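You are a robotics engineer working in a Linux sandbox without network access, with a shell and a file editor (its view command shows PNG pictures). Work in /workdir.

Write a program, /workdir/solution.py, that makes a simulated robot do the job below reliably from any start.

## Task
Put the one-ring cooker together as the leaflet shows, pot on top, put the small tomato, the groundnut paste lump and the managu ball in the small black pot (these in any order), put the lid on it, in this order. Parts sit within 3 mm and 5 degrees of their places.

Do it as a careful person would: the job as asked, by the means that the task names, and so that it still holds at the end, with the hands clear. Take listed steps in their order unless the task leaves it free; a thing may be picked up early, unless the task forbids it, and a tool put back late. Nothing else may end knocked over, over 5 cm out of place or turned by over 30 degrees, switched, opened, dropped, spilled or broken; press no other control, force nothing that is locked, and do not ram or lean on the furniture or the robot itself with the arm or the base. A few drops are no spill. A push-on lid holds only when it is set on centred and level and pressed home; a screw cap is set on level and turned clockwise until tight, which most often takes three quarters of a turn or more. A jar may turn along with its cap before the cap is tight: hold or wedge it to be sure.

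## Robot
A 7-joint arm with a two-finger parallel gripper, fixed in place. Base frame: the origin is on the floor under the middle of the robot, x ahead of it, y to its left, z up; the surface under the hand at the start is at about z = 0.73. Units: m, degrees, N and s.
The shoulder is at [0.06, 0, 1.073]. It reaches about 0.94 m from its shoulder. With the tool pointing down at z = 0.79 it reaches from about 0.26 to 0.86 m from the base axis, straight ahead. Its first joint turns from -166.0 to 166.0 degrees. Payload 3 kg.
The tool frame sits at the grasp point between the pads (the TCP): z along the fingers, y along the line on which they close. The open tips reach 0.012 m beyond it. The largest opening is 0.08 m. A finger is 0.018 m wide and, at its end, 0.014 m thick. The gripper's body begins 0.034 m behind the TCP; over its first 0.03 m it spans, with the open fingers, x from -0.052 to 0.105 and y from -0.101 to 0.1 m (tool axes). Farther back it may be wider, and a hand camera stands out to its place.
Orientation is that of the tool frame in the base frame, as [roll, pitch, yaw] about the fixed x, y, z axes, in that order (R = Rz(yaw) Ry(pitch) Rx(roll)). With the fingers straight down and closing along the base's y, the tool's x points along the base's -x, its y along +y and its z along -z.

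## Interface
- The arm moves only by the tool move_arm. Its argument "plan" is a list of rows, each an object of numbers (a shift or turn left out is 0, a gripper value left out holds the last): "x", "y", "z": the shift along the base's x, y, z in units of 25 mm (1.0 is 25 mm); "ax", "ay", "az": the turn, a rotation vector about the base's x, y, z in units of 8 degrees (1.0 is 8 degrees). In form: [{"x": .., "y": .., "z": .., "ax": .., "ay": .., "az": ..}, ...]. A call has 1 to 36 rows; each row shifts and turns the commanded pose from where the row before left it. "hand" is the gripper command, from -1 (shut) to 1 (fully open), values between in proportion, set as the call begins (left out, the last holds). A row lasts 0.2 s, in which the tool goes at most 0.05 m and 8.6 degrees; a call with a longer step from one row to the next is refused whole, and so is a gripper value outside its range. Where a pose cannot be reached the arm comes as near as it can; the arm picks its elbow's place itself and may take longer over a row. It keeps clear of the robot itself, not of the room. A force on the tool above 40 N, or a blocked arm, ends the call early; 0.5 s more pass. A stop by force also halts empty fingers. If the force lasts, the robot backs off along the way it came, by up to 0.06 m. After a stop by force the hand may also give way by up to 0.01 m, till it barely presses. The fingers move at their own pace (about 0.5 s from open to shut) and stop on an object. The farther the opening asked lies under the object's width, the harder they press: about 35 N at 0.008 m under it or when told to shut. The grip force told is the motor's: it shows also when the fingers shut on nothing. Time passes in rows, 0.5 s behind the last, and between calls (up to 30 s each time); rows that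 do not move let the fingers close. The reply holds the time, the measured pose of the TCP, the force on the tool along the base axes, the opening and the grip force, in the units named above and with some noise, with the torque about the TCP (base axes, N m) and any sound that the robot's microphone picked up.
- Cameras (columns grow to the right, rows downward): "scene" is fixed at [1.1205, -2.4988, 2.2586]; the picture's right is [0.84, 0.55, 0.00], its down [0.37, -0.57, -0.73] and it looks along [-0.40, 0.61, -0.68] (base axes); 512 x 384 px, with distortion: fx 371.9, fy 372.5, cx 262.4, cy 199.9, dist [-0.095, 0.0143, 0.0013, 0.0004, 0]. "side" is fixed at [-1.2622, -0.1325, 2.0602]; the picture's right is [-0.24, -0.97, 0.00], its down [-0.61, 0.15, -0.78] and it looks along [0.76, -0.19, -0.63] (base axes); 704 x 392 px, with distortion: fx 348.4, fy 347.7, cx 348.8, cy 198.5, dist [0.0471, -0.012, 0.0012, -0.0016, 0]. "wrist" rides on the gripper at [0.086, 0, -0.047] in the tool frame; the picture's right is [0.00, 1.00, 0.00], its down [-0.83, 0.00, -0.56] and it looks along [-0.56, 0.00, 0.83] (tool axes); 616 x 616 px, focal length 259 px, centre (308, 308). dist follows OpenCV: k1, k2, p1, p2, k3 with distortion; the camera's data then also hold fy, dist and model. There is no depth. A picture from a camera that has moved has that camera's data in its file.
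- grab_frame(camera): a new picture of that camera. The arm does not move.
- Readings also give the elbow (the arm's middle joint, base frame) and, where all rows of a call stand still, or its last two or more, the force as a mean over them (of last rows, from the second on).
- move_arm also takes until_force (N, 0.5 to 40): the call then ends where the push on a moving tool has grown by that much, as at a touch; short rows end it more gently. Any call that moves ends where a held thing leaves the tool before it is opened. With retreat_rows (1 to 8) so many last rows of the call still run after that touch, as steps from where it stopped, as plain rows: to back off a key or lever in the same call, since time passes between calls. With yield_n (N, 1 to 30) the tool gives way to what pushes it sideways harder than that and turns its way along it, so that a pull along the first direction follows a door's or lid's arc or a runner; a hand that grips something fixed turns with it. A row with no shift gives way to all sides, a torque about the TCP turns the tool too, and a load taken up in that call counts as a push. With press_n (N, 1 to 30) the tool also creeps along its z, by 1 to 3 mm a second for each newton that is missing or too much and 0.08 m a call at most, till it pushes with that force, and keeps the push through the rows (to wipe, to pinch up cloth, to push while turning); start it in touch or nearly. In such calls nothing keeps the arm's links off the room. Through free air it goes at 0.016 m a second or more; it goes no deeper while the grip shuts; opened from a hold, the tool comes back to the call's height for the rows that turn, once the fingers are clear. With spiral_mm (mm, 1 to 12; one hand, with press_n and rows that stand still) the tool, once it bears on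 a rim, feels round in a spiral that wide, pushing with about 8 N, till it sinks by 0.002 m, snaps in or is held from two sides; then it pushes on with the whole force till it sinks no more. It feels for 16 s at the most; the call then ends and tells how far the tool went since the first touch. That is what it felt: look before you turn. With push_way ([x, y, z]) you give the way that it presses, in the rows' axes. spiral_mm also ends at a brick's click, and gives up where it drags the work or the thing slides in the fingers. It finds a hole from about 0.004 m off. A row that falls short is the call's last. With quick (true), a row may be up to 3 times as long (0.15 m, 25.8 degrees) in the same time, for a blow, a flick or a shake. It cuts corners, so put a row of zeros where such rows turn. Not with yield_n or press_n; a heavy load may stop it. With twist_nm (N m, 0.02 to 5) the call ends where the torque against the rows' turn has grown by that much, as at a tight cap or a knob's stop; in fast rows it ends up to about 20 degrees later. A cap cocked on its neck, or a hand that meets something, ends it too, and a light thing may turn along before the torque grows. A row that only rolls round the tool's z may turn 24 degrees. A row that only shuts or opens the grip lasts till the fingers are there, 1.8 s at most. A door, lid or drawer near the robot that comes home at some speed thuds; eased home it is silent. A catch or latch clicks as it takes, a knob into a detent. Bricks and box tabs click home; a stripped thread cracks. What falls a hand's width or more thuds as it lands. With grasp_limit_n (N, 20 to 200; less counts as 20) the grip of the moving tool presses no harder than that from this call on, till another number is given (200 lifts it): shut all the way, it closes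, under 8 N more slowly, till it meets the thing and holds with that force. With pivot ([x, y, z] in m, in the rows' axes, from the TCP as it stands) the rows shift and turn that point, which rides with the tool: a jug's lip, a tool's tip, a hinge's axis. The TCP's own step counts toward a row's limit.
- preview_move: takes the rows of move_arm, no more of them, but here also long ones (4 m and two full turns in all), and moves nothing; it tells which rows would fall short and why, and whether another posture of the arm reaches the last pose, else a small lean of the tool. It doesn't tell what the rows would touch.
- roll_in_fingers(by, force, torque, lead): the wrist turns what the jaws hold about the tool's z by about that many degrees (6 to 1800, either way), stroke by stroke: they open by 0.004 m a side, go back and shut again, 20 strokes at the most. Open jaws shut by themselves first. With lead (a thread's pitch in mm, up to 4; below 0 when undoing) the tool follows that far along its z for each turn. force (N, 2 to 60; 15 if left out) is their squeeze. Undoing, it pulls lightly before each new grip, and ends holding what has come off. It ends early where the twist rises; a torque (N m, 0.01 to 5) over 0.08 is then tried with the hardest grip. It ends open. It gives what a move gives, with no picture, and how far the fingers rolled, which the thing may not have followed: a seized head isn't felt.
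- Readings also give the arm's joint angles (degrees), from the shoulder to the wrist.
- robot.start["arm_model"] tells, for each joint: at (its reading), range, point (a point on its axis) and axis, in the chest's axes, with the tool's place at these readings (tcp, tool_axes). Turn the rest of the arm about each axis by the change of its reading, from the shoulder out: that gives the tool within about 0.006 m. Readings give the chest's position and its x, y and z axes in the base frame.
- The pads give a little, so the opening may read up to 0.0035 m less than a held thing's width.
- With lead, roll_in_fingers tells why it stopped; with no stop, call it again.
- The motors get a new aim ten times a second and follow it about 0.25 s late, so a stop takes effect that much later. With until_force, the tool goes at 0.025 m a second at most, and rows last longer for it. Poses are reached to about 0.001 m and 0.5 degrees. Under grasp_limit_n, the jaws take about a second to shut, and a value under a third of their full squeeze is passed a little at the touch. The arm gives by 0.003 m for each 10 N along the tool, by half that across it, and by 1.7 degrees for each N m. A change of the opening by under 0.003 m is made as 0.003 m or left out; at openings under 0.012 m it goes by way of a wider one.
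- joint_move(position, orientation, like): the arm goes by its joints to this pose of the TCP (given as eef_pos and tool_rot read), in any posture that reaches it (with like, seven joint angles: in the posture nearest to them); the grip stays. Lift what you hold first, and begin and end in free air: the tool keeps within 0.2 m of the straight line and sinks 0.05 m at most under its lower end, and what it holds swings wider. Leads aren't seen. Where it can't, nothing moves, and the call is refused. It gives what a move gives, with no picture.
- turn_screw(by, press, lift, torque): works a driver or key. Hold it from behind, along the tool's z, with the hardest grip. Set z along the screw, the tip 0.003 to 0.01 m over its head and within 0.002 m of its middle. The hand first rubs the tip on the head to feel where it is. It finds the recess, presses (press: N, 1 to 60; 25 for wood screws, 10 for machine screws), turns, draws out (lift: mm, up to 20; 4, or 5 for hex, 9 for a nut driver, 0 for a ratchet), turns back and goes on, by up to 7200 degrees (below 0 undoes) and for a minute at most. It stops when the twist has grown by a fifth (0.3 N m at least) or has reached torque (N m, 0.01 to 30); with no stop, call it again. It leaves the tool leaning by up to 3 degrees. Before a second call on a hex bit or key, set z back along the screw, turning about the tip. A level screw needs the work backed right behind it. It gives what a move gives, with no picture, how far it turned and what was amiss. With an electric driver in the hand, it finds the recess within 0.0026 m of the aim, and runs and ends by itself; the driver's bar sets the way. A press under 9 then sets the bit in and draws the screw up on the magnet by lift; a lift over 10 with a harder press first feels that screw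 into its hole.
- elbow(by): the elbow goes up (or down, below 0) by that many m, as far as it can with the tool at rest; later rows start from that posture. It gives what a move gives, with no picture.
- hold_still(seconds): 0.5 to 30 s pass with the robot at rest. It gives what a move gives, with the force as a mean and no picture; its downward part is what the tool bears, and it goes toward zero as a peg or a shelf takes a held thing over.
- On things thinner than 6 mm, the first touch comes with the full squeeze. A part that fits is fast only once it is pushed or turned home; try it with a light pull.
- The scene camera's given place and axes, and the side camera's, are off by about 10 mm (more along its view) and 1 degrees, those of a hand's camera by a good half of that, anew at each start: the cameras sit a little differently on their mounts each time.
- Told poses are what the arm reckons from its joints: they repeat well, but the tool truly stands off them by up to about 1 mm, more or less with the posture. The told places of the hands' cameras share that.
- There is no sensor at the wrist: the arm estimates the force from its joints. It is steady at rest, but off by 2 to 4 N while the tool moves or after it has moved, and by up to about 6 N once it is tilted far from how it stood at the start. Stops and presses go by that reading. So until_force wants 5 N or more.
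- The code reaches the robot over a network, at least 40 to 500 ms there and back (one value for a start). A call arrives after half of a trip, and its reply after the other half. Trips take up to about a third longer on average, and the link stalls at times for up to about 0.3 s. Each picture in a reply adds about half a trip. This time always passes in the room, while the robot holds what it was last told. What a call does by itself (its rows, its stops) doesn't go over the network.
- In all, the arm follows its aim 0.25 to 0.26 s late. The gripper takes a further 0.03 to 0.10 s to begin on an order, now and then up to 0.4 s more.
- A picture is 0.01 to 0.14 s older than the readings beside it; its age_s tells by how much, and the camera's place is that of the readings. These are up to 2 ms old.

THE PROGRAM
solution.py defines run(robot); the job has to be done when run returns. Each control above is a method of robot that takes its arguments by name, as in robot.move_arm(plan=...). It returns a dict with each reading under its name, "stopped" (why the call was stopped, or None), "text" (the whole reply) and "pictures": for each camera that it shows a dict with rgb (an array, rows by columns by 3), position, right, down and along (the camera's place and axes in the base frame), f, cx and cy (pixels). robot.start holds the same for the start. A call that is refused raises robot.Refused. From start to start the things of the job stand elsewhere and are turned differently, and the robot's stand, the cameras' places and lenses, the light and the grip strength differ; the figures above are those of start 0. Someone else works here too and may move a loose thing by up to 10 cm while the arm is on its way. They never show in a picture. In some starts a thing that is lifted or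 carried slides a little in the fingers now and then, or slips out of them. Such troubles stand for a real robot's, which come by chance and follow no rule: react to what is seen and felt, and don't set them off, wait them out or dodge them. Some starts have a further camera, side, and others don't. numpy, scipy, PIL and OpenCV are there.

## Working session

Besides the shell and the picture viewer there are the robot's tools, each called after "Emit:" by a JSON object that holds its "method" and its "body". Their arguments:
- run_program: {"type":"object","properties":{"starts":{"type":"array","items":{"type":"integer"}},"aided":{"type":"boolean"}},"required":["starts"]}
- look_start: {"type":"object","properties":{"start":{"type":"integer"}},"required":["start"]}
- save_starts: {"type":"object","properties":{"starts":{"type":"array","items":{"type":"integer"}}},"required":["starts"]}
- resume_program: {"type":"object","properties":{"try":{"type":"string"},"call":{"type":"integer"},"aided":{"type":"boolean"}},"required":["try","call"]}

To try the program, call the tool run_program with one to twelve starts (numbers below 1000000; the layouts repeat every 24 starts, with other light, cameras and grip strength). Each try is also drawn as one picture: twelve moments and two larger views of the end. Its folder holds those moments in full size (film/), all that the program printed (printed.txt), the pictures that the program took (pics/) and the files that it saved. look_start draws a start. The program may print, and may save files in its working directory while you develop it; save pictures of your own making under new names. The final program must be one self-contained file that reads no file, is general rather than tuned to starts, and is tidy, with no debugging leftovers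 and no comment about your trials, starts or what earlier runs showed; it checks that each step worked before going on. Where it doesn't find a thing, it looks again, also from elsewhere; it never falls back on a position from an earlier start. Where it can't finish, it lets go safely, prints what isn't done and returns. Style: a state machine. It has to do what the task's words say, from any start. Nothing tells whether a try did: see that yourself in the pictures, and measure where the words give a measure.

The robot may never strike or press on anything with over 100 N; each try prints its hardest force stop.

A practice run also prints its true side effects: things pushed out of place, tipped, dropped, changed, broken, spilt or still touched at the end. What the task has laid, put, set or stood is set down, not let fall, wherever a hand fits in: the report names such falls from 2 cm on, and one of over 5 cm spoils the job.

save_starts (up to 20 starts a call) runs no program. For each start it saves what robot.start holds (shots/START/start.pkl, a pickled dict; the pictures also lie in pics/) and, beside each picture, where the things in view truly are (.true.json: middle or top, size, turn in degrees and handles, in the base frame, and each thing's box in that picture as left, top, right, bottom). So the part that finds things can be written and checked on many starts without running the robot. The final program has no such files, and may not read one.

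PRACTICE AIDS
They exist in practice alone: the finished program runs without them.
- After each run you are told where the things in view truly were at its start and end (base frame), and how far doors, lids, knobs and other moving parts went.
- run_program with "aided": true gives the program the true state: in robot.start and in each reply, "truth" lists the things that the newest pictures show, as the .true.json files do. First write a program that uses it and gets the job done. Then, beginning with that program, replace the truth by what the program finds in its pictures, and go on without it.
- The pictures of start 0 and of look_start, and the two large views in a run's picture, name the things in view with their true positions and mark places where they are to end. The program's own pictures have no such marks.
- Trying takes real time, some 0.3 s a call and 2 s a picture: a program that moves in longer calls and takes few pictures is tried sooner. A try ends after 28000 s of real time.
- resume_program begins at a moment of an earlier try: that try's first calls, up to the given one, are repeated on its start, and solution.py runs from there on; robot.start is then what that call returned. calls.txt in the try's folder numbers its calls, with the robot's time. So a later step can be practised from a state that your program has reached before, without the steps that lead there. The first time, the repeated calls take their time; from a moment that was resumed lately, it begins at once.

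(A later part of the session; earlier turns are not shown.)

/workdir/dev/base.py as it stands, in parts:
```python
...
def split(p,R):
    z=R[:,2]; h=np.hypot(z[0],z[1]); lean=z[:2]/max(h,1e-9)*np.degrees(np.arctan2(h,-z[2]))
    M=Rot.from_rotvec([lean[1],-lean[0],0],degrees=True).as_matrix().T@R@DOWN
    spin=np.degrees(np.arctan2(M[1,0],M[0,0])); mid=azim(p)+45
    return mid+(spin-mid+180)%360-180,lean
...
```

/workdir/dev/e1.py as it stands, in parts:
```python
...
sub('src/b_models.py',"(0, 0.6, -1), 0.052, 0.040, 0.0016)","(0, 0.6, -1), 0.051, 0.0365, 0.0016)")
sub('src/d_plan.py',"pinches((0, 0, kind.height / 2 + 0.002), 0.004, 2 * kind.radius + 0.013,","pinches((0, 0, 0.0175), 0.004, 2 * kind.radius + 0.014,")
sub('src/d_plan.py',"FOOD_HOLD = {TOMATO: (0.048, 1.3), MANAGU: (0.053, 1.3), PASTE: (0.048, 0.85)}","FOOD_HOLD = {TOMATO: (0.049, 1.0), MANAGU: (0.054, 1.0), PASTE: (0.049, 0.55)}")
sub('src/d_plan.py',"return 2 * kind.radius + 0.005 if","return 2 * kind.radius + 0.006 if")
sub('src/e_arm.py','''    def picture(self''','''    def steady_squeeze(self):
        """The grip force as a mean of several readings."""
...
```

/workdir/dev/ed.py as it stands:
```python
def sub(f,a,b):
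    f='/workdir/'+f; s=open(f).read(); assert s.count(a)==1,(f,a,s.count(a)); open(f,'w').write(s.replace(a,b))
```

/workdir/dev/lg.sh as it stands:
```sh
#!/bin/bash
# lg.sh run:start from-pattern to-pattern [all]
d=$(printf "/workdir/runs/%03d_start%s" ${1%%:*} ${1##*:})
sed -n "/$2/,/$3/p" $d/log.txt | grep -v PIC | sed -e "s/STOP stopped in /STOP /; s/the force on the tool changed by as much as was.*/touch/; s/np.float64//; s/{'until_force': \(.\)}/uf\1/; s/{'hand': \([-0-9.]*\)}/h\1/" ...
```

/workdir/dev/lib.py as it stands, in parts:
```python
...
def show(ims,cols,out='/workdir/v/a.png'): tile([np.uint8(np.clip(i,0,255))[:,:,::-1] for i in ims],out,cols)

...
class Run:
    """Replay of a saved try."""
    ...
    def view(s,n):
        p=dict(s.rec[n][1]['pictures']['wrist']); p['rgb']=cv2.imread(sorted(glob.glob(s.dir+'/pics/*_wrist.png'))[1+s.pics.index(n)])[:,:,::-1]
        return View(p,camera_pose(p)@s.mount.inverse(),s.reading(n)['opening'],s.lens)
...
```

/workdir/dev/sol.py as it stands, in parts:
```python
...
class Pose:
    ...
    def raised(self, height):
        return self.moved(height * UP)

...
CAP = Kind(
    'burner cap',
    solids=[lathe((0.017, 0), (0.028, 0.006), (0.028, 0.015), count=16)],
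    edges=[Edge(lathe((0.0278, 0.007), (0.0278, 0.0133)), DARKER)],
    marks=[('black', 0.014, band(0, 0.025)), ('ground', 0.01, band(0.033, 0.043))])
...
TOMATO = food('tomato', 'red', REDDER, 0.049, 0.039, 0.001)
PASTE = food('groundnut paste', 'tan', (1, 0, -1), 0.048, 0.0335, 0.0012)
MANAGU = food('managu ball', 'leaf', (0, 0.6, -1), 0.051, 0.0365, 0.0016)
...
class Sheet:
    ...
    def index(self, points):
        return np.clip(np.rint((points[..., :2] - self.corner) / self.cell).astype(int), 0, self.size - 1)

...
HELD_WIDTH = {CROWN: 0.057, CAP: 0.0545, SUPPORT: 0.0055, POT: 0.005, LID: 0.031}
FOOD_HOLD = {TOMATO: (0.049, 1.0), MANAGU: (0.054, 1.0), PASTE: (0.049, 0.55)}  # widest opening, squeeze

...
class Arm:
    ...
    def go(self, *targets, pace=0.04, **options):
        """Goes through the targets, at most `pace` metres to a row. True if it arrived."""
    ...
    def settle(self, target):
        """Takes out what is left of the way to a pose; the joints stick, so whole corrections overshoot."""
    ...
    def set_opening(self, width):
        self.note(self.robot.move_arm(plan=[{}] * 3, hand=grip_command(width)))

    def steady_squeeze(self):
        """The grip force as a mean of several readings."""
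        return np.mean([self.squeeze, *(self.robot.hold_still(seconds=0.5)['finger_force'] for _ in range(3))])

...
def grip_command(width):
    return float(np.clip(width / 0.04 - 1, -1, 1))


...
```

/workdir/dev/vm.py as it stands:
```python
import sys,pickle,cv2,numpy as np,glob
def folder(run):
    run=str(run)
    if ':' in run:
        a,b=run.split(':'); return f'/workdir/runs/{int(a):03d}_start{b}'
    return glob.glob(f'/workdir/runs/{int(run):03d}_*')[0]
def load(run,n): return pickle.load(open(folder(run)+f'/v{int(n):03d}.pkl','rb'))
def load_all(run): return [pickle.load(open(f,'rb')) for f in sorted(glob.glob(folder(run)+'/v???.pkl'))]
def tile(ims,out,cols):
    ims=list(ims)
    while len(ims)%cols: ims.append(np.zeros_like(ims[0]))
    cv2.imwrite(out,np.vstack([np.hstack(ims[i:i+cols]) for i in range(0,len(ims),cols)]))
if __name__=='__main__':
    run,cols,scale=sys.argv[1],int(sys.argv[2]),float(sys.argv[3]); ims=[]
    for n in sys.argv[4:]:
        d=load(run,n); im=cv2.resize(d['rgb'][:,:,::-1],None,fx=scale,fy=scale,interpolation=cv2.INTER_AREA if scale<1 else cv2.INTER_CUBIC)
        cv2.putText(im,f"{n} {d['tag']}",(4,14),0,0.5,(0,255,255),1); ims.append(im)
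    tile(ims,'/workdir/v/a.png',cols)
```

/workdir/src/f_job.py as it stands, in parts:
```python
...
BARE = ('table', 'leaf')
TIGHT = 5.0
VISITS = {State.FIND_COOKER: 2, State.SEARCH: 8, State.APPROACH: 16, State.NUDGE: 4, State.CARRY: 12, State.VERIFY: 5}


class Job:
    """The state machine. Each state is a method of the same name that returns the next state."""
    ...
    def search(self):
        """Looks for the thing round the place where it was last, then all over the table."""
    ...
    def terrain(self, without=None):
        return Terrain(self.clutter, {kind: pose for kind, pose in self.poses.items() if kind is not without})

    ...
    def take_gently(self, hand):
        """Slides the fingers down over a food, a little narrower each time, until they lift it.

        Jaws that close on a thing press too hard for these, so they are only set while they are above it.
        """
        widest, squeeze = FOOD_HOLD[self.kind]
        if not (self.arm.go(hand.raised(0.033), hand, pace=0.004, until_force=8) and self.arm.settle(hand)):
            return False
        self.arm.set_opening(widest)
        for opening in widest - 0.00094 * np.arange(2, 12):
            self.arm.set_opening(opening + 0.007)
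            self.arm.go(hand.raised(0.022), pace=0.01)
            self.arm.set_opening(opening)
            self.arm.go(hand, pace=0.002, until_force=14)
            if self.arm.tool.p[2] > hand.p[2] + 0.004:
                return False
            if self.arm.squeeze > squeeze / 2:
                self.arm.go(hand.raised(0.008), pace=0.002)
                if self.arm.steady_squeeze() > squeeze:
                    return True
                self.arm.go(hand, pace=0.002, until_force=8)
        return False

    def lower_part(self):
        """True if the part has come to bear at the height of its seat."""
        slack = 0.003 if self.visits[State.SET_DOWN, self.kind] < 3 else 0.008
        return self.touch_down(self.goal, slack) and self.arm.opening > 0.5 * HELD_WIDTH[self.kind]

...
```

```bash
cd /workdir/dev && cat > t_gap.py <<'EOF'
import glob,re,numpy as np,collections
for d in sorted(glob.glob('/workdir/runs/027_*')):
    D=collections.defaultdict(list); prev=None
    for l in open(d+'/log.txt'):
        m=re.search(r"'hand': ([-\d.]+)\}.*?\[(.*?)\].* w([\d.]+) g([\d.]+)",l)
        if m:
            a=(float(m[1])+1)*40; w=float(m[3])*1000
            if 42<a<53 and prev and prev>a+4 and float(m[4])<0.4 and float(m[2].split(',')[2])>0.775: D[round(a,1)].append(round(w,1))
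            prev=a
    print(d[-3:],dict(sorted(D.items(),reverse=True)))
EOF
python3 t_gap.py
```

```text
108 {52.1: [51.7], 47.1: [47.3, 47.5, 47.0, 47.3, 47.5], 46.2: [46.2], 45.2: [45.7]}
110 {}
111 {52.1: [52.5], 47.1: [47.2, 47.5, 47.5], 46.2: [46.5, 46.5, 46.5], 45.2: [45.2, 44.9]}
112 {52.1: [51.8], 51.2: [51.2], 47.1: [47.4, 47.7, 47.1, 47.1], 46.2: [46.5, 46.2, 46.2], 45.2: [45.0, 45.3], 44.3: [44.3]}
113 {52.1: [51.6, 51.6], 51.2: [50.6, 51.6], 50.2: [49.9, 50.6], 49.3: [49.9, 49.7], 48.4: [48.7], 47.1: [47.3, 47.0], 46.2: [46.3]}
114 {52.1: [52.2, 52.2], 51.2: [51.6, 51.3], 50.2: [50.2], 49.3: [49.6], 47.1: [46.7, 47.6, 47.0, 47.0], 46.2: [46.1, 46.7, 46.1, 46.1], 45.2: [45.2, 45.2], 44.3: [44.4, 44.4]}
115 {52.1: [52.6], 51.2: [51.5], 50.2: [50.6], 49.3: [49.5], 48.4: [48.4], 47.1: [47.5, 47.0]}
116 {52.1: [51.8, 52.2], 51.2: [51.1, 51.1], 50.2: [50.0, 50.0], 49.3: [48.8, 48.8], 48.4: [48.1, 48.1], 47.1: [47.4, 47.4, 47.4], 46.2: [46.6, 46.6]}
117 {52.1: [52.5], 51.2: [51.4], 50.2: [50.4], 47.1: [47.6, 46.9, 47.3], 46.2: [45.8, 46.2], 45.2: [44.8, 45.5], 44.3: [43.7, 44.4], 43.4: [43.7, 43.0], 42.4: [42.7]}
118 {52.1: [51.8], 47.1: [47.0, 47.0, 46.8, 46.9], 46.2: [46.2, 46.1, 46.1], 45.2: [45.2, 45.4]}
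119 {52.1: [52.2], 51.2: [51.4], 47.1: [47.3, 47.3, 47.3, 47.6], 46.2: [46.5, 46.2, 46.5], 45.2: [44.8]}
t98 {52.1: [52.2], 51.2: [51.3], 50.2: [50.2], 49.3: [49.3], 48.4: [48.4], 47.4: [47.6], 47.1: [47.0, 46.7], 46.2: [46.1, 46.1]}
```

```bash
cd /workdir/dev && cat ed.py && cp -r ../src ../src_v6 && python3 - <<'EOF'
from ed import sub
s=open('../src/f_job.py').read()
a=s.index("        widest, squeeze = FOOD_HOLD[self.kind]"); b=s.index("    def lower_part")
new='''        width, squeeze = FOOD_HOLD[self.kind]
        if not (self.arm.go(hand.raised(0.033), hand, pace=0.004, until_force=8) and self.arm.settle(hand)):
            return False
        self.arm.set_opening(width + 0.001)
        for _ in range(14):
            self.arm.set_opening(width + 0.006)
            self.arm.go(hand.raised(0.018), pace=0.01)
            width = self.arm.narrow_to(width - 0.0007)
            self.arm.go(hand, pace=0.0015, until_force=12)
            if self.arm.tool.p[2] > hand.p[2] + 0.004:
                return False
            if self.arm.squeeze > squeeze / 2:
                self.arm.go(hand.raised(0.008), pace=0.002)
                if self.arm.steady_squeeze() > squeeze:
                    return True
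                self.arm.go(hand, pace=0.002, until_force=8)
        return False

'''
open('../src/f_job.py','w').write(s[:a]+new+s[b:])
sub('src/e_arm.py','''    def steady_squeeze(self):''','''    def narrow_to(self, width):
        """Sets the empty jaws to a width or a trifle more, as they stop a little differently each time. Returns it."""
        for _ in range(3):
            self.set_opening(width)
            if self.opening > width - 0.0002:
                return self.opening
            self.set_opening(width + 0.006)
        self.set_opening(width + 0.0003)
        return self.opening

    def steady_squeeze(self):''')
sub('src/d_plan.py',"{TOMATO: (0.049, 1.0), MANAGU: (0.054, 1.0), PASTE: (0.049, 0.55)}","{TOMATO: (0.049, 1.0), MANAGU: (0.0538, 1.0), PASTE: (0.0498, 0.55)}")
EOF
cat > p_food.py <<'EOF'

def run(robot):
    job=Job(robot); arm=job.arm; rng=np.random.default_rng(0)
    N={'small tomato':TOMATO,'groundnut paste lump':PASTE,'managu ball':MANAGU}
    R=arm.tool.R; arm.set_opening(0.066); log=[]
    f=arm.follow
    def follow(path,**k):
        w=arm.opening; r=f(path,**k)
        if k.get('until_force',0)>9: log.append(f"{w*1000:.1f}:{arm.squeeze}"+('!' if arm.stopped else '')+(f"[{arm.opening*1000:.1f}]" if abs(arm.opening-w)>0.0012 else ''))
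        return r
    arm.follow=follow
    for i in range(4):
        for name,kind in N.items():
            arm.go(arm.tool.raised(0.87-arm.tool.p[2]))
            t=[t for t in robot.grab_frame(camera='wrist')['truth'] if t['name']==name]
            if not t: continue
            hand=Pose(np.r_[np.array(t[0]['centre'][:2])+rng.normal(0,0.0007,2),0.7605],R)
            arm.go(hand.raised(0.1),hand.raised(0.04),hand=grip_command(2*kind.radius+0.014)); job.kind=kind; log.clear()
            ok=job.take_gently(hand); held=''
            if ok:
                arm.go(hand.raised(0.05),pace=0.01); held=round(arm.steady_squeeze(),1); arm.go(hand.raised(0.012),hand.raised(0.0005),pace=0.003,until_force=7)
            arm.set_opening(0.064)
            print(name[:7],ok,held,' '.join(log[-4:]),len(log))
EOF
python3 build.py && cat sol.py p_food.py > ../solution.py
```

```text
def sub(f,a,b):
    f='/workdir/'+f; s=open(f).read(); assert s.count(a)==1,(f,a,s.count(a)); open(f,'w').write(s.replace(a,b))
```

Emit:
{"method": "resume_program", "body": {"try": "027_start108", "call": 110, "aided": true}}

```text
start 108: the program crashed; ended at 235 s after 0 calls; force stops 0; side effects: none; picture: runs/048_start108/film.png
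truly, at the start (base frame, m): burner crown middle [0.665, -0.447, 0.74], turned -179.0 degrees; little burner cap middle [0.822, -0.42, 0.737], turned 158.0 degrees; square pan support middle [0.446, -0.191, 0.753], turned 138.0 degrees; small black pot middle [0.194, -0.592, 0.769], turned 163.0 degrees; small tomato middle [0.261, -0.271, 0.757], turned 31.0 degrees; pot top [0.194, -0.592, 0.734], turned 163.0 degrees; groundnut paste lump middle [0.292, -0.428, 0.755], turned -79.0 degrees; managu ball middle [0.277, -0.349, 0.758], turned -79.0 degrees; steel pot lid middle [0.391, -0.747, 0.75], turned -135.0 degrees; prep board middle [0.277, -0.35, 0.734], turned -79.0 degrees
truly, at the end (base frame, m): little burner cap middle [0.516, -0.546, 0.813], turned 143.0 degrees; square pan support middle [0.516, -0.545, 0.811], turned 135.0 degrees; small black pot middle [0.517, -0.545, 0.873], turned -135.0 degrees; small tomato middle [0.261, -0.271, 0.757], turned 31.0 degrees; pot top [0.517, -0.545, 0.838], turned -135.0 degrees; groundnut paste lump middle [0.292, -0.428, 0.755], turned -79.0 degrees; managu ball middle [0.277, -0.349, 0.758], turned -79.0 degrees; steel pot lid middle [0.391, -0.747, 0.75], turned -135.0 degrees; prep board middle [0.277, -0.35, 0.734], turned -79.0 degrees; one-ring cooker middle [0.515, -0.543, 0.769], turned -135.0 degrees
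Traceback (most recent call last):
  File "solution.py", line 1513, in run
    job=Job(robot); arm=job.arm; rng=np.random.default_rng(0)
  File "solution.py", line 1006, in __init__
    self.arm, self.lens = Arm(robot), Lens()
                          ~~~^^^^^^^
  File "solution.py", line 885, in __init__
    camera = camera_pose(robot.start['pictures']['wrist'])
                         ~~~~~~~~~~~~~~~~~~~~~~~^^^^^^^^^
KeyError: 'wrist'
```

Emit:
{"method": "resume_program", "body": {"try": "027_start98", "call": 113, "aided": true}}

```text
start 98: the program crashed; ended at 244 s after 0 calls; force stops 0; side effects: none; picture: runs/049_start98/film.png
truly, at the start (base frame, m): burner crown middle [0.784, 0.22, 0.74], turned 37.0 degrees; little burner cap middle [0.877, 0.307, 0.737], turned -13.0 degrees; square pan support middle [0.61, 0.265, 0.753], turned 0.0 degrees; small black pot middle [0.589, -0.257, 0.769], turned -176.0 degrees; small tomato middle [0.556, 0.122, 0.757], turned 25.0 degrees; pot top [0.589, -0.257, 0.734], turned -176.0 degrees; groundnut paste lump middle [0.571, -0.037, 0.755], turned -85.0 degrees; managu ball middle [0.563, 0.043, 0.758], turned -85.0 degrees; steel pot lid middle [0.805, -0.252, 0.75], turned -90.0 degrees; prep board middle [0.563, 0.042, 0.734], turned -85.0 degrees; one-ring cooker middle [0.748, -0.02, 0.769], turned -90.0 degrees
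truly, at the end (base frame, m): burner crown middle [0.751, -0.02, 0.802], turned 60.0 degrees; little burner cap middle [0.751, -0.02, 0.813], turned -56.0 degrees; square pan support middle [0.749, -0.02, 0.811], turned 0.0 degrees; small black pot middle [0.75, -0.02, 0.873], turned -90.0 degrees; small tomato middle [0.556, 0.122, 0.757], turned 25.0 degrees; pot top [0.75, -0.02, 0.838], turned -90.0 degrees; groundnut paste lump middle [0.571, -0.037, 0.755], turned -85.0 degrees; managu ball middle [0.563, 0.043, 0.758], turned -85.0 degrees; steel pot lid middle [0.805, -0.252, 0.75], turned -90.0 degrees; prep board middle [0.563, 0.042, 0.734], turned -85.0 degrees; one-ring cooker middle [0.748, -0.02, 0.769], turned -90.0 degrees; crank grip middle [0.655, 0.39, 0.758], turned -90.0 degrees; upper burr middle [0.565, 0.415, 0.74], turned -90.0 degrees; spindle cap middle [0.73, 0.382, 0.74], turned -90.0 degrees; spacer collar middle [0.655, 0.455, 0.745], turned -90.0 degrees; leaflet middle [0.993, -0.012, 0.863], turned -89.0 degrees
Traceback (most recent call last):
  File "solution.py", line 1513, in run
    job=Job(robot); arm=job.arm; rng=np.random.default_rng(0)
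  File "solution.py", line 1006, in __init__
    self.arm, self.lens = Arm(robot), Lens()
                          ~~~^^^^^^^
  File "solution.py", line 885, in __init__
    camera = camera_pose(robot.start['pictures']['wrist'])
                         ~~~~~~~~~~~~~~~~~~~~~~~^^^^^^^^^
KeyError: 'wrist'
```

```bash
cd /workdir/dev && cat > shim.py <<'EOF'

class _Shim:
    def __init__(s,r):
        s.r=r; s.start=dict(r.start)
        if 'wrist' not in (s.start.get('pictures') or {}):
            g=r.grab_frame(camera='wrist'); s.start={**r.hold_still(seconds=0.5),'pictures':g['pictures'],'truth':g.get('truth')}
    def __getattr__(s,n): return getattr(s.r,n)
EOF
sed -i 's/    job=Job(robot); arm/    robot=_Shim(robot); job=Job(robot); arm/' p_food.py && cat sol.py shim.py p_food.py > ../solution.py
```

```text
(no output)
```

Emit:
{"method": "resume_program", "body": {"try": "027_start108", "call": 110, "aided": true}}

```text
start 108: the program ran to its end; ended at 2932 s after 1704 calls; force stops 0; side effects: none; picture: runs/050_start108/film.png
truly, at the start (base frame, m): burner crown middle [0.665, -0.447, 0.74], turned -179.0 degrees; little burner cap middle [0.822, -0.42, 0.737], turned 158.0 degrees; square pan support middle [0.446, -0.191, 0.753], turned 138.0 degrees; small black pot middle [0.194, -0.592, 0.769], turned 163.0 degrees; small tomato middle [0.261, -0.271, 0.757], turned 31.0 degrees; pot top [0.194, -0.592, 0.734], turned 163.0 degrees; groundnut paste lump middle [0.292, -0.428, 0.755], turned -79.0 degrees; managu ball middle [0.277, -0.349, 0.758], turned -79.0 degrees; steel pot lid middle [0.391, -0.747, 0.75], turned -135.0 degrees; prep board middle [0.277, -0.35, 0.734], turned -79.0 degrees
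truly, at the end (base frame, m): burner crown middle [0.516, -0.545, 0.802], turned -134.0 degrees; square pan support middle [0.516, -0.545, 0.811], turned 135.0 degrees; small black pot middle [0.517, -0.545, 0.873], turned -135.0 degrees; small tomato middle [0.261, -0.273, 0.756], turned 28.0 degrees; groundnut paste lump middle [0.293, -0.428, 0.755], turned -79.0 degrees; managu ball middle [0.273, -0.347, 0.758], turned -88.0 degrees; steel pot lid middle [0.391, -0.747, 0.75], turned -135.0 degrees; prep board middle [0.277, -0.35, 0.734], turned -79.0 degrees; one-ring cooker middle [0.515, -0.543, 0.769], turned -135.0 degrees
small t False  48.8:0.1 48.8:0.0 48.8:0.1 48.8:0.0 14
groundn False  49.8:0.1 49.8:0.0 49.8:0.1 49.8:0.0 14
managu  True 1.5 53.7:0.1 52.7:0.6 52.0:1.4 51.5:1.7 12
small t False  49.0:0.2 49.0:0.1 49.0:0.2 49.0:0.1 14
groundn False  49.0:0.1 49.0:0.1 49.0:0.0 49.0:0.1 14
managu  False  53.0:0.0 53.0:0.0 53.0:0.0 53.0:0.1 14
small t False  49.0:0.0 49.0:0.1 49.0:0.2 49.0:0.0 14
groundn False  49.0:0.0 49.0:0.0 49.0:0.1 49.0:0.0 14
managu  False  53.0:0.0 53.0:0.1 53.0:0.0 53.0:0.0 14
small t False  49.0:0.1 49.0:0.1 49.0:0.0 49.0:0.1 14
groundn False  49.0:0.1 49.0:0.2 49.0:0.1 49.0:0.0 14
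managu  False  53.0:0.1 53.0:0.1 53.0:0.1 53.0:0.1 14
```

Emit:
{"method": "resume_program", "body": {"try": "027_start98", "call": 113, "aided": true}}

```text
start 98: the program ran to its end; ended at 3013 s after 1686 calls; force stops 0; side effects: none; picture: runs/051_start98/film.png
truly, at the start (base frame, m): burner crown middle [0.784, 0.22, 0.74], turned 37.0 degrees; little burner cap middle [0.877, 0.307, 0.737], turned -13.0 degrees; square pan support middle [0.61, 0.265, 0.753], turned 0.0 degrees; small black pot middle [0.589, -0.257, 0.769], turned -176.0 degrees; small tomato middle [0.556, 0.122, 0.757], turned 25.0 degrees; pot top [0.589, -0.257, 0.734], turned -176.0 degrees; groundnut paste lump middle [0.571, -0.037, 0.755], turned -85.0 degrees; managu ball middle [0.563, 0.043, 0.758], turned -85.0 degrees; steel pot lid middle [0.805, -0.252, 0.75], turned -90.0 degrees; prep board middle [0.563, 0.042, 0.734], turned -85.0 degrees; one-ring cooker middle [0.748, -0.02, 0.769], turned -90.0 degrees
truly, at the end (base frame, m): square pan support middle [0.749, -0.02, 0.811], turned 0.0 degrees; small black pot middle [0.75, -0.02, 0.873], turned -90.0 degrees; small tomato middle [0.559, 0.123, 0.757], turned 25.0 degrees; pot top [0.75, -0.02, 0.838], turned -90.0 degrees; groundnut paste lump middle [0.568, -0.037, 0.755], turned -84.0 degrees; managu ball middle [0.561, 0.041, 0.758], turned -84.0 degrees; steel pot lid middle [0.805, -0.252, 0.75], turned -90.0 degrees; prep board middle [0.563, 0.042, 0.734], turned -85.0 degrees; one-ring cooker middle [0.748, -0.02, 0.769], turned -90.0 degrees; crank grip middle [0.655, 0.39, 0.758], turned -90.0 degrees; upper burr middle [0.565, 0.415, 0.74], turned -90.0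 degrees; spindle cap middle [0.73, 0.382, 0.74], turned -90.0 degrees; spacer collar middle [0.655, 0.455, 0.745], turned -90.0 degrees; leaflet middle [0.993, -0.012, 0.863], turned -89.0 degrees; mill thumb nut middle [0.73, 0.447, 0.739], turned -90.0 degrees
small t False  48.4:0.1 48.4:0.1 48.4:0.1 48.4:0.0 14
groundn False  49.3:0.1 49.3:0.0 49.3:0.1 49.3:0.2 14
managu  False  53.4:0.1 53.4:0.0 53.4:0.0 53.4:0.0 14
small t False  48.4:0.0 48.4:0.1 48.4:0.0 48.4:0.0 14
groundn False  49.3:0.1 49.3:0.0 49.3:0.1 49.3:0.0 14
managu  False  53.4:0.1 53.4:0.1 53.4:0.0 53.4:0.1 14
small t False  48.4:0.0 48.4:0.0 48.4:0.0 48.4:0.0 14
groundn False  49.3:0.1 49.3:0.1 49.3:0.1 49.3:0.0 14
managu  False  53.4:0.0 53.4:0.1 53.4:0.0 53.4:0.1 14
small t False  48.4:0.1 48.4:0.1 48.4:0.0 48.4:0.0 14
groundn False  49.3:0.0 49.3:0.0 49.3:0.0 49.3:0.0 14
managu  False  53.4:0.0 53.4:0.1 53.4:0.2 53.4:0.0 14
```

```bash
cd /workdir/dev && cp ../src_v6/e_arm.py ../src/e_arm.py && python3 - <<'EOF'
from ed import sub
sub('src/f_job.py','''        self.arm.set_opening(width + 0.001)
        for _ in range(14):
            self.arm.set_opening(width + 0.006)
            self.arm.go(hand.raised(0.018), pace=0.01)
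            width = self.arm.narrow_to(width - 0.0007)
''','''        self.arm.set_opening(width + JAW_STEP)
        for _ in range(10):
            self.arm.set_opening(width + 6 * JAW_STEP)
            self.arm.go(hand.raised(0.018), pace=0.01)
            self.arm.set_opening(width - JAW_STEP)
            width = self.arm.opening
''')
sub('src/f_job.py',"TIGHT = 5.0\n","TIGHT = 5.0\nJAW_STEP = 0.00094\n")
EOF
python3 build.py && cat sol.py shim.py p_food.py > ../solution.py
```

```text
(no output)
```

Emit:
{"method": "resume_program", "body": {"try": "027_start108", "call": 110, "aided": true}}

```text
start 108: the program ran to its end; ended at 927 s after 400 calls; force stops 0; side effects: none; picture: runs/052_start108/film.png
truly, at the start (base frame, m): burner crown middle [0.665, -0.447, 0.74], turned -179.0 degrees; little burner cap middle [0.822, -0.42, 0.737], turned 158.0 degrees; square pan support middle [0.446, -0.191, 0.753], turned 138.0 degrees; small black pot middle [0.194, -0.592, 0.769], turned 163.0 degrees; small tomato middle [0.261, -0.271, 0.757], turned 31.0 degrees; pot top [0.194, -0.592, 0.734], turned 163.0 degrees; groundnut paste lump middle [0.292, -0.428, 0.755], turned -79.0 degrees; managu ball middle [0.277, -0.349, 0.758], turned -79.0 degrees; steel pot lid middle [0.391, -0.747, 0.75], turned -135.0 degrees; prep board middle [0.277, -0.35, 0.734], turned -79.0 degrees
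truly, at the end (base frame, m): burner crown middle [0.516, -0.545, 0.802], turned -134.0 degrees; square pan support middle [0.516, -0.545, 0.811], turned 135.0 degrees; small black pot middle [0.517, -0.545, 0.873], turned -135.0 degrees; small tomato middle [0.261, -0.273, 0.756], turned 36.0 degrees; groundnut paste lump middle [0.296, -0.428, 0.755], turned -80.0 degrees; managu ball middle [0.272, -0.348, 0.758], turned -94.0 degrees; steel pot lid middle [0.391, -0.747, 0.75], turned -135.0 degrees; prep board middle [0.278, -0.35, 0.734], turned -79.0 degrees; one-ring cooker middle [0.515, -0.543, 0.769], turned -135.0 degrees
small t True 1.0 47.8:0.0 46.7:1.2 2
groundn False  48.3:0.1 47.3:0.1 46.2:0.5 45.5:0.2! 5
managu  True 1.7 53.2:0.0 52.2:1.6 51.5:2.3 3
small t False  48.0:0.1 47.0:1.1 46.5:0.2! 3
groundn True 0.4 48.5:0.0 47.5:0.0 46.5:0.2 45.5:0.7 5
managu  True 1.4 52.7:0.1 51.7:1.3 51.0:1.1 3
small t True 1.1 48.5:0.1 47.5:1.0 46.7:1.4 3
groundn False  47.3:0.1 46.2:0.2 45.5:0.7 44.2:2.3! 6
managu  True 2.0 53.0:0.1 52.0:0.7 51.0:1.3 49.8:2.4 4
small t True 0.8 47.8:0.3 47.0:1.6 2
groundn True 0.9 47.5:0.1 46.5:0.5 45.5:0.2 44.7:0.4 5
managu  True 2.1 52.5:0.0 51.5:1.2 50.8:0.5 50.0:1.1 4
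```

Emit:
{"method": "resume_program", "body": {"try": "027_start115", "call": 147, "aided": true}}

```text
start 115: the program ran to its end; ended at 1337 s after 433 calls; force stops 0; side effects: none; picture: runs/053_start115/film.png
truly, at the start (base frame, m): burner crown middle [0.499, 0.651, 0.74], turned 138.0 degrees; little burner cap middle [0.402, 0.739, 0.737], turned -176.0 degrees; square pan support middle [0.295, 0.546, 0.753], turned -52.0 degrees; small black pot middle [0.657, 0.203, 0.769], turned -148.0 degrees; small tomato middle [0.445, 0.242, 0.757], turned -130.0 degrees; groundnut paste lump middle [0.365, 0.38, 0.755], turned 120.0 degrees; managu ball middle [0.405, 0.31, 0.758], turned 120.0 degrees; steel pot lid middle [0.817, 0.376, 0.75], turned -51.0 degrees
truly, at the end (base frame, m): square pan support middle [0.616, 0.516, 0.811], turned -45.0 degrees; small black pot middle [0.615, 0.516, 0.873], turned -45.0 degrees; small tomato middle [0.443, 0.245, 0.757], turned -134.0 degrees; groundnut paste lump middle [0.369, 0.383, 0.755], turned 116.0 degrees; managu ball middle [0.402, 0.315, 0.758], turned 119.0 degrees; steel pot lid middle [0.817, 0.376, 0.75], turned -51.0 degrees; prep board middle [0.405, 0.311, 0.734], turned 120.0 degrees; one-ring cooker middle [0.614, 0.515, 0.769], turned -45.0 degrees; upper burr middle [0.177, 0.693, 0.74], turned -45.0 degrees; crank grip middle [0.258, 0.739, 0.758], turned -45.0 degrees
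small t True 1.0 48.4:0.0 47.5:0.8 46.6:1.7 3
groundn True 1.1 47.0:0.0 45.9:0.9 45.0:1.1 44.3:4.2 6
managu  False  51.5:0.1 50.4:0.0 49.3:0.2 48.4:0.0! 5
small t True 2.3 48.2:0.1 47.3:0.6 46.4:2.0 3
groundn True 0.9 47.5:0.1 46.4:0.6 45.5:0.2 44.3:2.4 5
managu  False  50.6:0.0 49.5:0.0 48.4:0.2 47.5:0.0! 6
small t True 1.2 48.4:0.1 47.5:0.2 46.6:1.6 3
groundn True 0.7 47.9:0.0 47.0:0.1 45.9:0.2 45.0:0.6 5
managu  True 1.5 50.2:0.0 49.1:0.1 48.2:0.2 47.2:1.5 7
small t True 1.1 48.4:0.1 47.5:0.4 46.6:1.0 3
groundn True 0.8 47.9:0.0 47.0:0.1 45.9:0.4 45.2:0.3 5
managu  True 1.8 49.9:0.1 48.8:0.0 47.9:0.4 47.0:1.6 7
```

```bash
cd /workdir/dev && cat lib.py; ./lg.sh 27:110 "== choose burner crown" "== search" | head -40; cat t_plan.py
```

```text
import sys,glob,json,types,time
sys.path.insert(0,'/workdir/dev')
from vm import *
def source(): return ''.join(open(f).read() for f in sorted(glob.glob('/workdir/src/?_*.py')))
open('/workdir/dev/sol.py','w').write(source())
from sol import *
NAMES={'one-ring cooker':COOKER,'burner crown':CROWN,'little burner cap':CAP,'square pan support':SUPPORT,'small black pot':POT,'steel pot lid':LID,'small tomato':TOMATO,'groundnut paste lump':PASTE,'managu ball':MANAGU}
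def tool_of(r): return Pose(np.array(r['eef_pos']),Rotation.from_euler('xyz',r['tool_rot'],degrees=True).as_matrix())
def view_of(d,mount): 
    v=View(d,tool_of(d['reading']),d['reading']['opening'],mount); v.tag=d.get('tag'); return v
def true_poses(T):
    o={}
    for t in (T.values() if isinstance(T,dict) else T):
        k=NAMES.get(t['name'])
        if k and 'centre' in t:
            p=np.array([*t['centre'][:2],t['foot_top_z'][0]]); yaw=t['yaw']
            if k is COOKER: yaw+=90; p+=0.002*unit(yaw)
            o[k]=level(p,yaw)
    return o
STARTS=[48,49,51,53,57,58,61,62,65,66,67,71]
def survey(s,mount=None):
    mount=mount or Lens()
    return [view_of(d,mount) for d in load_all(f'10:{s}')],true_poses(json.load(open(folder(f'10:{s}')+'/truth.json'))),mount
def show(ims,cols,out='/workdir/v/a.png'): tile([np.uint8(np.clip(i,0,255))[:,:,::-1] for i in ims],out,cols)

def draw(v,poses,reach=0.001,zoom=1,kinds=None):
    im=cv2.resize(255*(v.rgb/255)**0.8,None,fx=zoom,fy=zoom,interpolation=cv2.INTER_CUBIC)
    e=cv2.Canny(np.uint8(cv2.resize(v.clear,None,fx=zoom,fy=zoom)*255),50,100)>0; im[e]=(255,255,0)
    for k in kinds or poses:
        P,n,o,sc=trace(v,k,poses,reach); px=(v.project(P)+0.5)*zoom
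        for p,oo,s in zip(px,o,sc):
            x,y=int(p[0]),int(p[1]); im[y:y+2,x:x+2]=(0,255,0) if abs(oo)<2*np.hypot(0.4,k.roughness*s) else (255,0,255)
    return im
def mstr(m): return f"{np.round(m.p*1000,2)} {np.round(Rotation.from_matrix(m.R).as_rotvec(degrees=True),3)}"
KINDS={k.name:k for k in NAMES.values()}
def calibrated(s):
    V,T,L=survey(s); m,P=pickle.load(open('/workdir/dev/cal10.pkl','rb'))[s]
    L.mount=m; L.calibrated=True
    for v in V: v.mask_hand()
    return V,{KINDS[k]:p for k,p in P.items()},T,L
COL={'table':(0,120,0),'steel':(120,160,255),'black':(40,40,40),'brown':(140,70,0),'white':(255,255,255),'red':(255,0,0),'leaf':(0,255,0),'tan':(255,200,0)}
def classes(v):
    im=sum(v.paints[k][...,None]*np.array(c) for k,c in COL.items()); return im+(1-sum(v.paints.values()))[...,None]*np.array([160,0,160])

class Run:
    """Replay of a saved try."""
    def __init__(s,name):
        s.dir=folder(name); s.rec=pickle.load(open(s.dir+'/rec.pkl','rb'))
        mp,mR,table,s.bias,P,s.bits,s.seen,s.centre=pickle.load(open(s.dir+'/survey.pkl','rb'))
        s.lens=Lens(); s.lens.mount=Pose(mp,mR); s.lens.table=table; s.lens.calibrated=True
        s.poses={KINDS[k]:Pose(*v) for k,v in P.items()}
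        d=s.rec[0][1]; s.mount=Pose(CAMERA,tool_of(d).R.T@camera_pose(d['pictures']['wrist']).R)
        s.pics=[i for i,(n,d) in enumerate(s.rec) if n=='grab_frame']
    def reading(s,n): return next(d for _,d in s.rec[n::-1] if 'eef_pos' in d)
    def view(s,n):
        p=dict(s.rec[n][1]['pictures']['wrist']); p['rgb']=cv2.imread(sorted(glob.glob(s.dir+'/pics/*_wrist.png'))[1+s.pics.index(n)])[:,:,::-1]
        return View(p,camera_pose(p)@s.mount.inverse(),s.reading(n)['opening'],s.lens)
    def truth(s,n): return {NAMES[t['name']]:t for t in s.rec[n][1].get('truth') or [] if t['name'] in NAMES and 'centre' in t}
    def true(s,n):
        o={}
        for k,t in s.truth(n).items():
            o[k]=level(np.array(t['centre'])-[0,0,k.height/2],t['yaw'])
        o.update({k:p for k,p in true_poses(s.rec[n][1]['truth']).items() if k is COOKER})
        return o
    def job(s):
        class Fake: Refused=RuntimeError; start=s.rec[0][1]
        j=Job(Fake()); j.lens=s.lens; j.poses=dict(s.poses); j.clutter=Clutter(s.centre)
        j.clutter.filled=np.unpackbits(s.bits)[:j.clutter.filled.size].reshape(j.clutter.filled.shape)>0; j.clutter.seen=s.seen
        return j
def crop(v,poses,k,zoom=3,half=100,reach=0.001,kinds=None,plain=False):
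    im=draw(v,poses,reach,zoom,kinds or [k]) if not plain else cv2.resize(255*(v.rgb/255)**0.8,None,fx=zoom,fy=zoom,interpolation=cv2.INTER_CUBIC)
    c=np.clip(v.project(poses[k]([0,0,k.height/2])),half,616-half).astype(int)
    return im[(c[1]-half)*zoom:(c[1]+half)*zoom,(c[0]-half)*zoom:(c[0]+half)*zoom]
== choose burner crown -> APPROACH cpu0.0
   plan ([4.875, 0.767, 0.752, 130.0, 36.0, 0.0], 0.7, None) cpu0.4
  #22 69.5s n36 h0.85 [0.822, 0.0639, 0.8582] s122 p35.4 r-0.1 w0.0742 g0.0 F[-2.7, -2.1, -2.2]    
  #23 71.1s n3 h0.85 [0.8226, 0.0663, 0.8572] s125 p36.0 r-0.3 w0.0742 g0.2 F[-1.7, -1.8, -2.8]    
  #24 72.9s n0 {'by': 0.2} [0.8228, 0.066, 0.8576] s125 p36.1 r-0.3 w0.0742 g0.1 F[-1.9, -3.4, -2.8]   el-2 
  #25 74.4s n3  [0.8232, 0.0659, 0.8516] s125 p36.3 r0.2 w0.0742 g0.1 F[-1.6, -3.5, -3.0]    
   track burner crown True [0.8258, 0.0628, 0.73] y0.0 t0.0 0.98/149 c0.81 err[0.8, -1.2, 0.5] dy4.0 tt0
  #27 77.5s n6 h0.85 [0.8235, 0.065, 0.7924] s125 p36.0 r-0.1 w0.0742 g0.0 F[-1.2, -3.1, -1.8]    
   track burner crown True [0.8263, 0.0628, 0.73] y0.0 t0.0 0.99/149 c0.71 err[1.3, -1.2, 0.5] dy4.0 tt0
== approach burner crown -> GRASP cpu1.0
  #29 82.2s n13 uf8 [0.8243, 0.0656, 0.7515] s125 p35.6 r0.2 w0.0742 g0.1 F[0.2, -2.7, -1.2]    
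  #30 83.9s n3 h-1.0 [0.8239, 0.0656, 0.7516] s125 p35.6 r0.2 w0.0565 g35.2 F[0.3, -2.6, -2.3]    
== grasp burner crown -> CARRY cpu0.0
  #31 86.2s n7  [0.8238, 0.0651, 0.7711] s125 p35.6 r0.2 w0.0565 g34.7 F[-1.3, -3.7, -3.4]    
  #32 90.7s n17  [0.7484, -0.1175, 0.8642] s140 p36.1 r0.0 w0.0565 g35.8 F[0.8, -3.9, -3.8]    
== carry burner crown -> LINE_UP cpu0.1
   held True [0.7506, -0.12, 0.8419] y-4.4 t0.1 slid [-0.3  0.  -0.1] 0.89/124 c0.67 err[0.6, -1.0, -0.6] dy-0.4 tt0
   measure cooker [0.7505, -0.1207, 0.73] y-0.0 t0.0 0.99/308 c0.65 err[0.5, -0.7, -0.0] dy-0.0 tt0
  #34 93.3s n3  [0.7484, -0.1184, 0.8637] s144 p36.1 r0.0 w0.0565 g34.9 F[0.2, -3.5, -4.5]    
   held True [0.7504, -0.1207, 0.8415] y-0.0 t0.1 slid [-0.3  0.1 -0.2] 0.90/124 c0.64 err[0.4, -0.7, -1.0] dy-0.0 tt0
   measure cooker [0.7505, -0.1207, 0.73] y-0.0 t0.0 0.98/305 c0.65 err[0.5, -0.7, -0.0] dy-0.0 tt0
== line_up burner crown -> SET_DOWN cpu0.6
  #36 97.3s n10 {'until_force': 12} [0.7484, -0.1181, 0.826] s144 p36.1 r0.0 w0.0565 g35.1 F[-0.1, -3.3, -2.8]    
  #37 101.6s n23 uf5 [0.7483, -0.1181, 0.8135] s144 p36.1 r0.0 w0.0565 g34.8 F[-0.7, -2.6, -1.5] STOP row 17: touch
  #38 103.4s n3 h0.8 [0.7484, -0.1181, 0.8135] s144 p36.1 r0.0 w0.0716 g0.0 F[-0.1, -2.6, -2.1]    
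  #39 106.2s n9  [0.7483, -0.118, 0.8434] s144 p36.1 r0.0 w0.0716 g0.0 F[-0.5, -3.1, -5.3]    
  #40 108.2s n5  [0.7478, -0.1187, 0.9034] s144 p36.1 r0.0 w0.0716 g0.1 F[-0.1, -3.3, -3.9]    
== set_down burner crown -> VERIFY cpu0.0
  #41 111.4s n10  [0.7531, -0.1222, 0.8865] s150 p0.0 r0.3 w0.0716 g0.1 F[-0.7, -1.1, -0.1]    
  #42 113.0s n0 {'by': 0.2} [0.7533, -0.1221, 0.8867] s150 p-0.0 r0.3 w0.0716 g0.0 F[-0.1, -1.7, -1.6]   el2 
  #44 117.8s n15  [0.7477, -0.1229, 0.887] s75 p-0.0 r-0.1 w0.0716 g0.1 F[0.1, -1.5, -1.5]    
   measure cooker [0.7508, -0.1206, 0.73] y-0.0 t0.0 0.98/704 c0.73 err[0.8, -0.6, -0.0] dy-0.0 tt0
   track burner crown True [0.7506, -0.1206, 0.792] y-0.0 t0.0 0.95/248 c0.81 err[0.6, -1.6, 0.5] dy-0.0 tt0
   seated burner crown True [-0.2 -0.  -0. ] [0.7506, -0.1206, 0.792] y-0.0 t0.0
== verify burner crown -> CHOOSE cpu0.9
== choose burner cap -> APPROACH cpu0.0
   plan ([13.159, 0.865, 0.76, 180.0, 35.0, -0.0], 2.69, array([-0.05196152, -0.03      ,  0.        ])) cpu0.5
  #46 125.6s n26 h-1.0 [0.9017, 0.1976, 0.9317] s167 p35.0 r-0.2 w0.0 g27.0 F[-1.8, -3.9, -2.6]    
  #47 127.5s n5  [0.9015, 0.1978, 0.8598] s166 p34.8 r0.3 w0.0 g27.1 F[-0.4, -3.4, -2.5]    
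   locate cooker False
from lib import *
class Fake:
    Refused=RuntimeError
    start=dict(eef_pos=[.5,0,1.1],tool_rot=[180,0,180],opening=.08,finger_force=0,stopped=None,text='',elbow=[0,0,1.4],pictures={'wrist':dict(position=[0.414,0,1.147],right=[1,0,0],down=[0,1,0],along=[0,0,1])})
def job10(s):
    V,P,T,L=calibrated(s); V=[v for v in V if v.tag in('near','far','close')]; L.table=table_colour(V)
    j=Job(Fake()); j.lens=L; j.poses=dict(P); j.clutter=Clutter(j.workplace())
    for v in V: j.clutter.carve(v,P)
    j.clutter.forget(P); j.clutter.lean_leaflet(P[COOKER]); return j
def report(j):
    o=[]
    for k in JOB:
        for _ in range(2):
            j.kind=k; t1=time.time(); w=j.plan()
            if w is None: o.append(k.name[-4:]+' NONE'); break
            g=j.poses[k]@w.hand; c=course(g); te=j.terrain(k)
            if w.drag is not None:
                o.append(f"DRAG({j.rated_ways(j.ways[k],j.poses[k],te)[0][0]:.1f}) {w.drag[:2].round(2)} s{c[3]-c[0]:.0f} p{c[4]:.0f} r{c[5]:.0f} c{te.cost(g,0):.1f} ({time.time()-t1:.0f}s)"); j.poses[k]=j.poses[k].moved(w.drag); continue
            lc,land=j.best_landing(w.hand,te,g); l=course(land); pc=te.cost(g,w.opening)
            if pc>1.6 or lc>(4 if k not in FOODS else 9): o.append(f"{k.name[-4:]} s{c[3]-c[0]:.0f} p{c[4]:.0f} r{c[5]:.0f} c{pc:.1f}>s{l[3]-l[0]:.0f} c{lc:.1f}")
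            j.poses[k]=land@w.hand.inverse() if k not in FOODS else level([*land.p[:2],j.poses[POT].p[2]+POT_FLOOR]); break
        if w is None and k not in FOODS: j.poses[k]=seat(k,j.poses,0)
    return ' | '.join(o)
if __name__=='__main__':
    for s in sys.argv[1:]:
        j=Run(s).job() if ':' in s else job10(int(s)); print(s,report(j),flush=True)
```

```bash
cd /workdir/dev && ./lg.sh 27:110 "== choose burner cap" "== search" | tail -12; python3 - <<'EOF'
from lib import *
r=Run('27:110'); print(r.pics[-12:]); j=r.job()
for k,p in j.poses.items(): print(k.name,p.p.round(3))
T=j.terrain(CAP); h=T.swollen[0]-0.003
im=np.clip((h-0.73)/0.3,0,1)*255; im=cv2.applyColorMap(np.uint8(im),cv2.COLORMAP_JET)[:,:,::-1].copy(); im[h<0.7]=0
i,k=T.sheet.index(np.array([0.96,0.178])); cv2.circle(im,(int(k),int(i)),9,(255,255,255),1)
im=im[::-1,::-1]
n=[p for p in r.pics if p>48]
show([cv2.resize(im,(616,616)),r.view(n[0]).rgb],2)
EOF
```

```text
  #46 125.6s n26 h-1.0 [0.9017, 0.1976, 0.9317] s167 p35.0 r-0.2 w0.0 g27.0 F[-1.8, -3.9, -2.6]    
  #47 127.5s n5  [0.9015, 0.1978, 0.8598] s166 p34.8 r0.3 w0.0 g27.1 F[-0.4, -3.4, -2.5]    
   locate cooker False
   track burner cap True [0.9093, 0.1969, 0.73] y-0.0 t0.0 0.95/63 c0.97 err[0.3, -1.1, 0.5] dy3.0 tt0
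  #49 130.9s n7 h-1.0 [0.9021, 0.1978, 0.7997] s167 p35.2 r-0.3 w0.0 g26.9 F[-1.0, -2.8, -2.3]    
   locate burner cap True [0.9607, 0.1776, 0.73] y0.0 t0.0 0.77/87 c0.99 err[0.7, -0.4, 0.5] dy3.0 tt0
   track burner cap True [0.9607, 0.1776, 0.73] y0.0 t0.0 0.77/87 c0.99 err[0.7, -0.4, 0.5] dy3.0 tt0
== approach burner cap -> APPROACH cpu1.2
   plan None cpu0.3
== approach burner cap -> SEARCH cpu0.3
   locate burner cap True [0.9607, 0.1777, 0.73] y0.0 t0.0 0.77/87 c0.98 err[0.7, -0.3, 0.5] dy3.0 tt0
== search burner cap -> APPROACH cpu0.3
[43, 45, 48, 50, 51, 52, 53, 54, 55, 56, 57, 58]
cooker [ 0.751 -0.121  0.73 ]
burner crown [0.826 0.063 0.73 ]
burner cap [0.909 0.197 0.73 ]
pan support [0.634 0.109 0.73 ]
pot [ 0.494 -0.365  0.73 ]
managu ball [ 0.479 -0.054  0.738]
tomato [ 0.401 -0.056  0.738]
groundnut paste [ 0.56  -0.053  0.738]
lid [ 0.796 -0.401  0.73 ]
```

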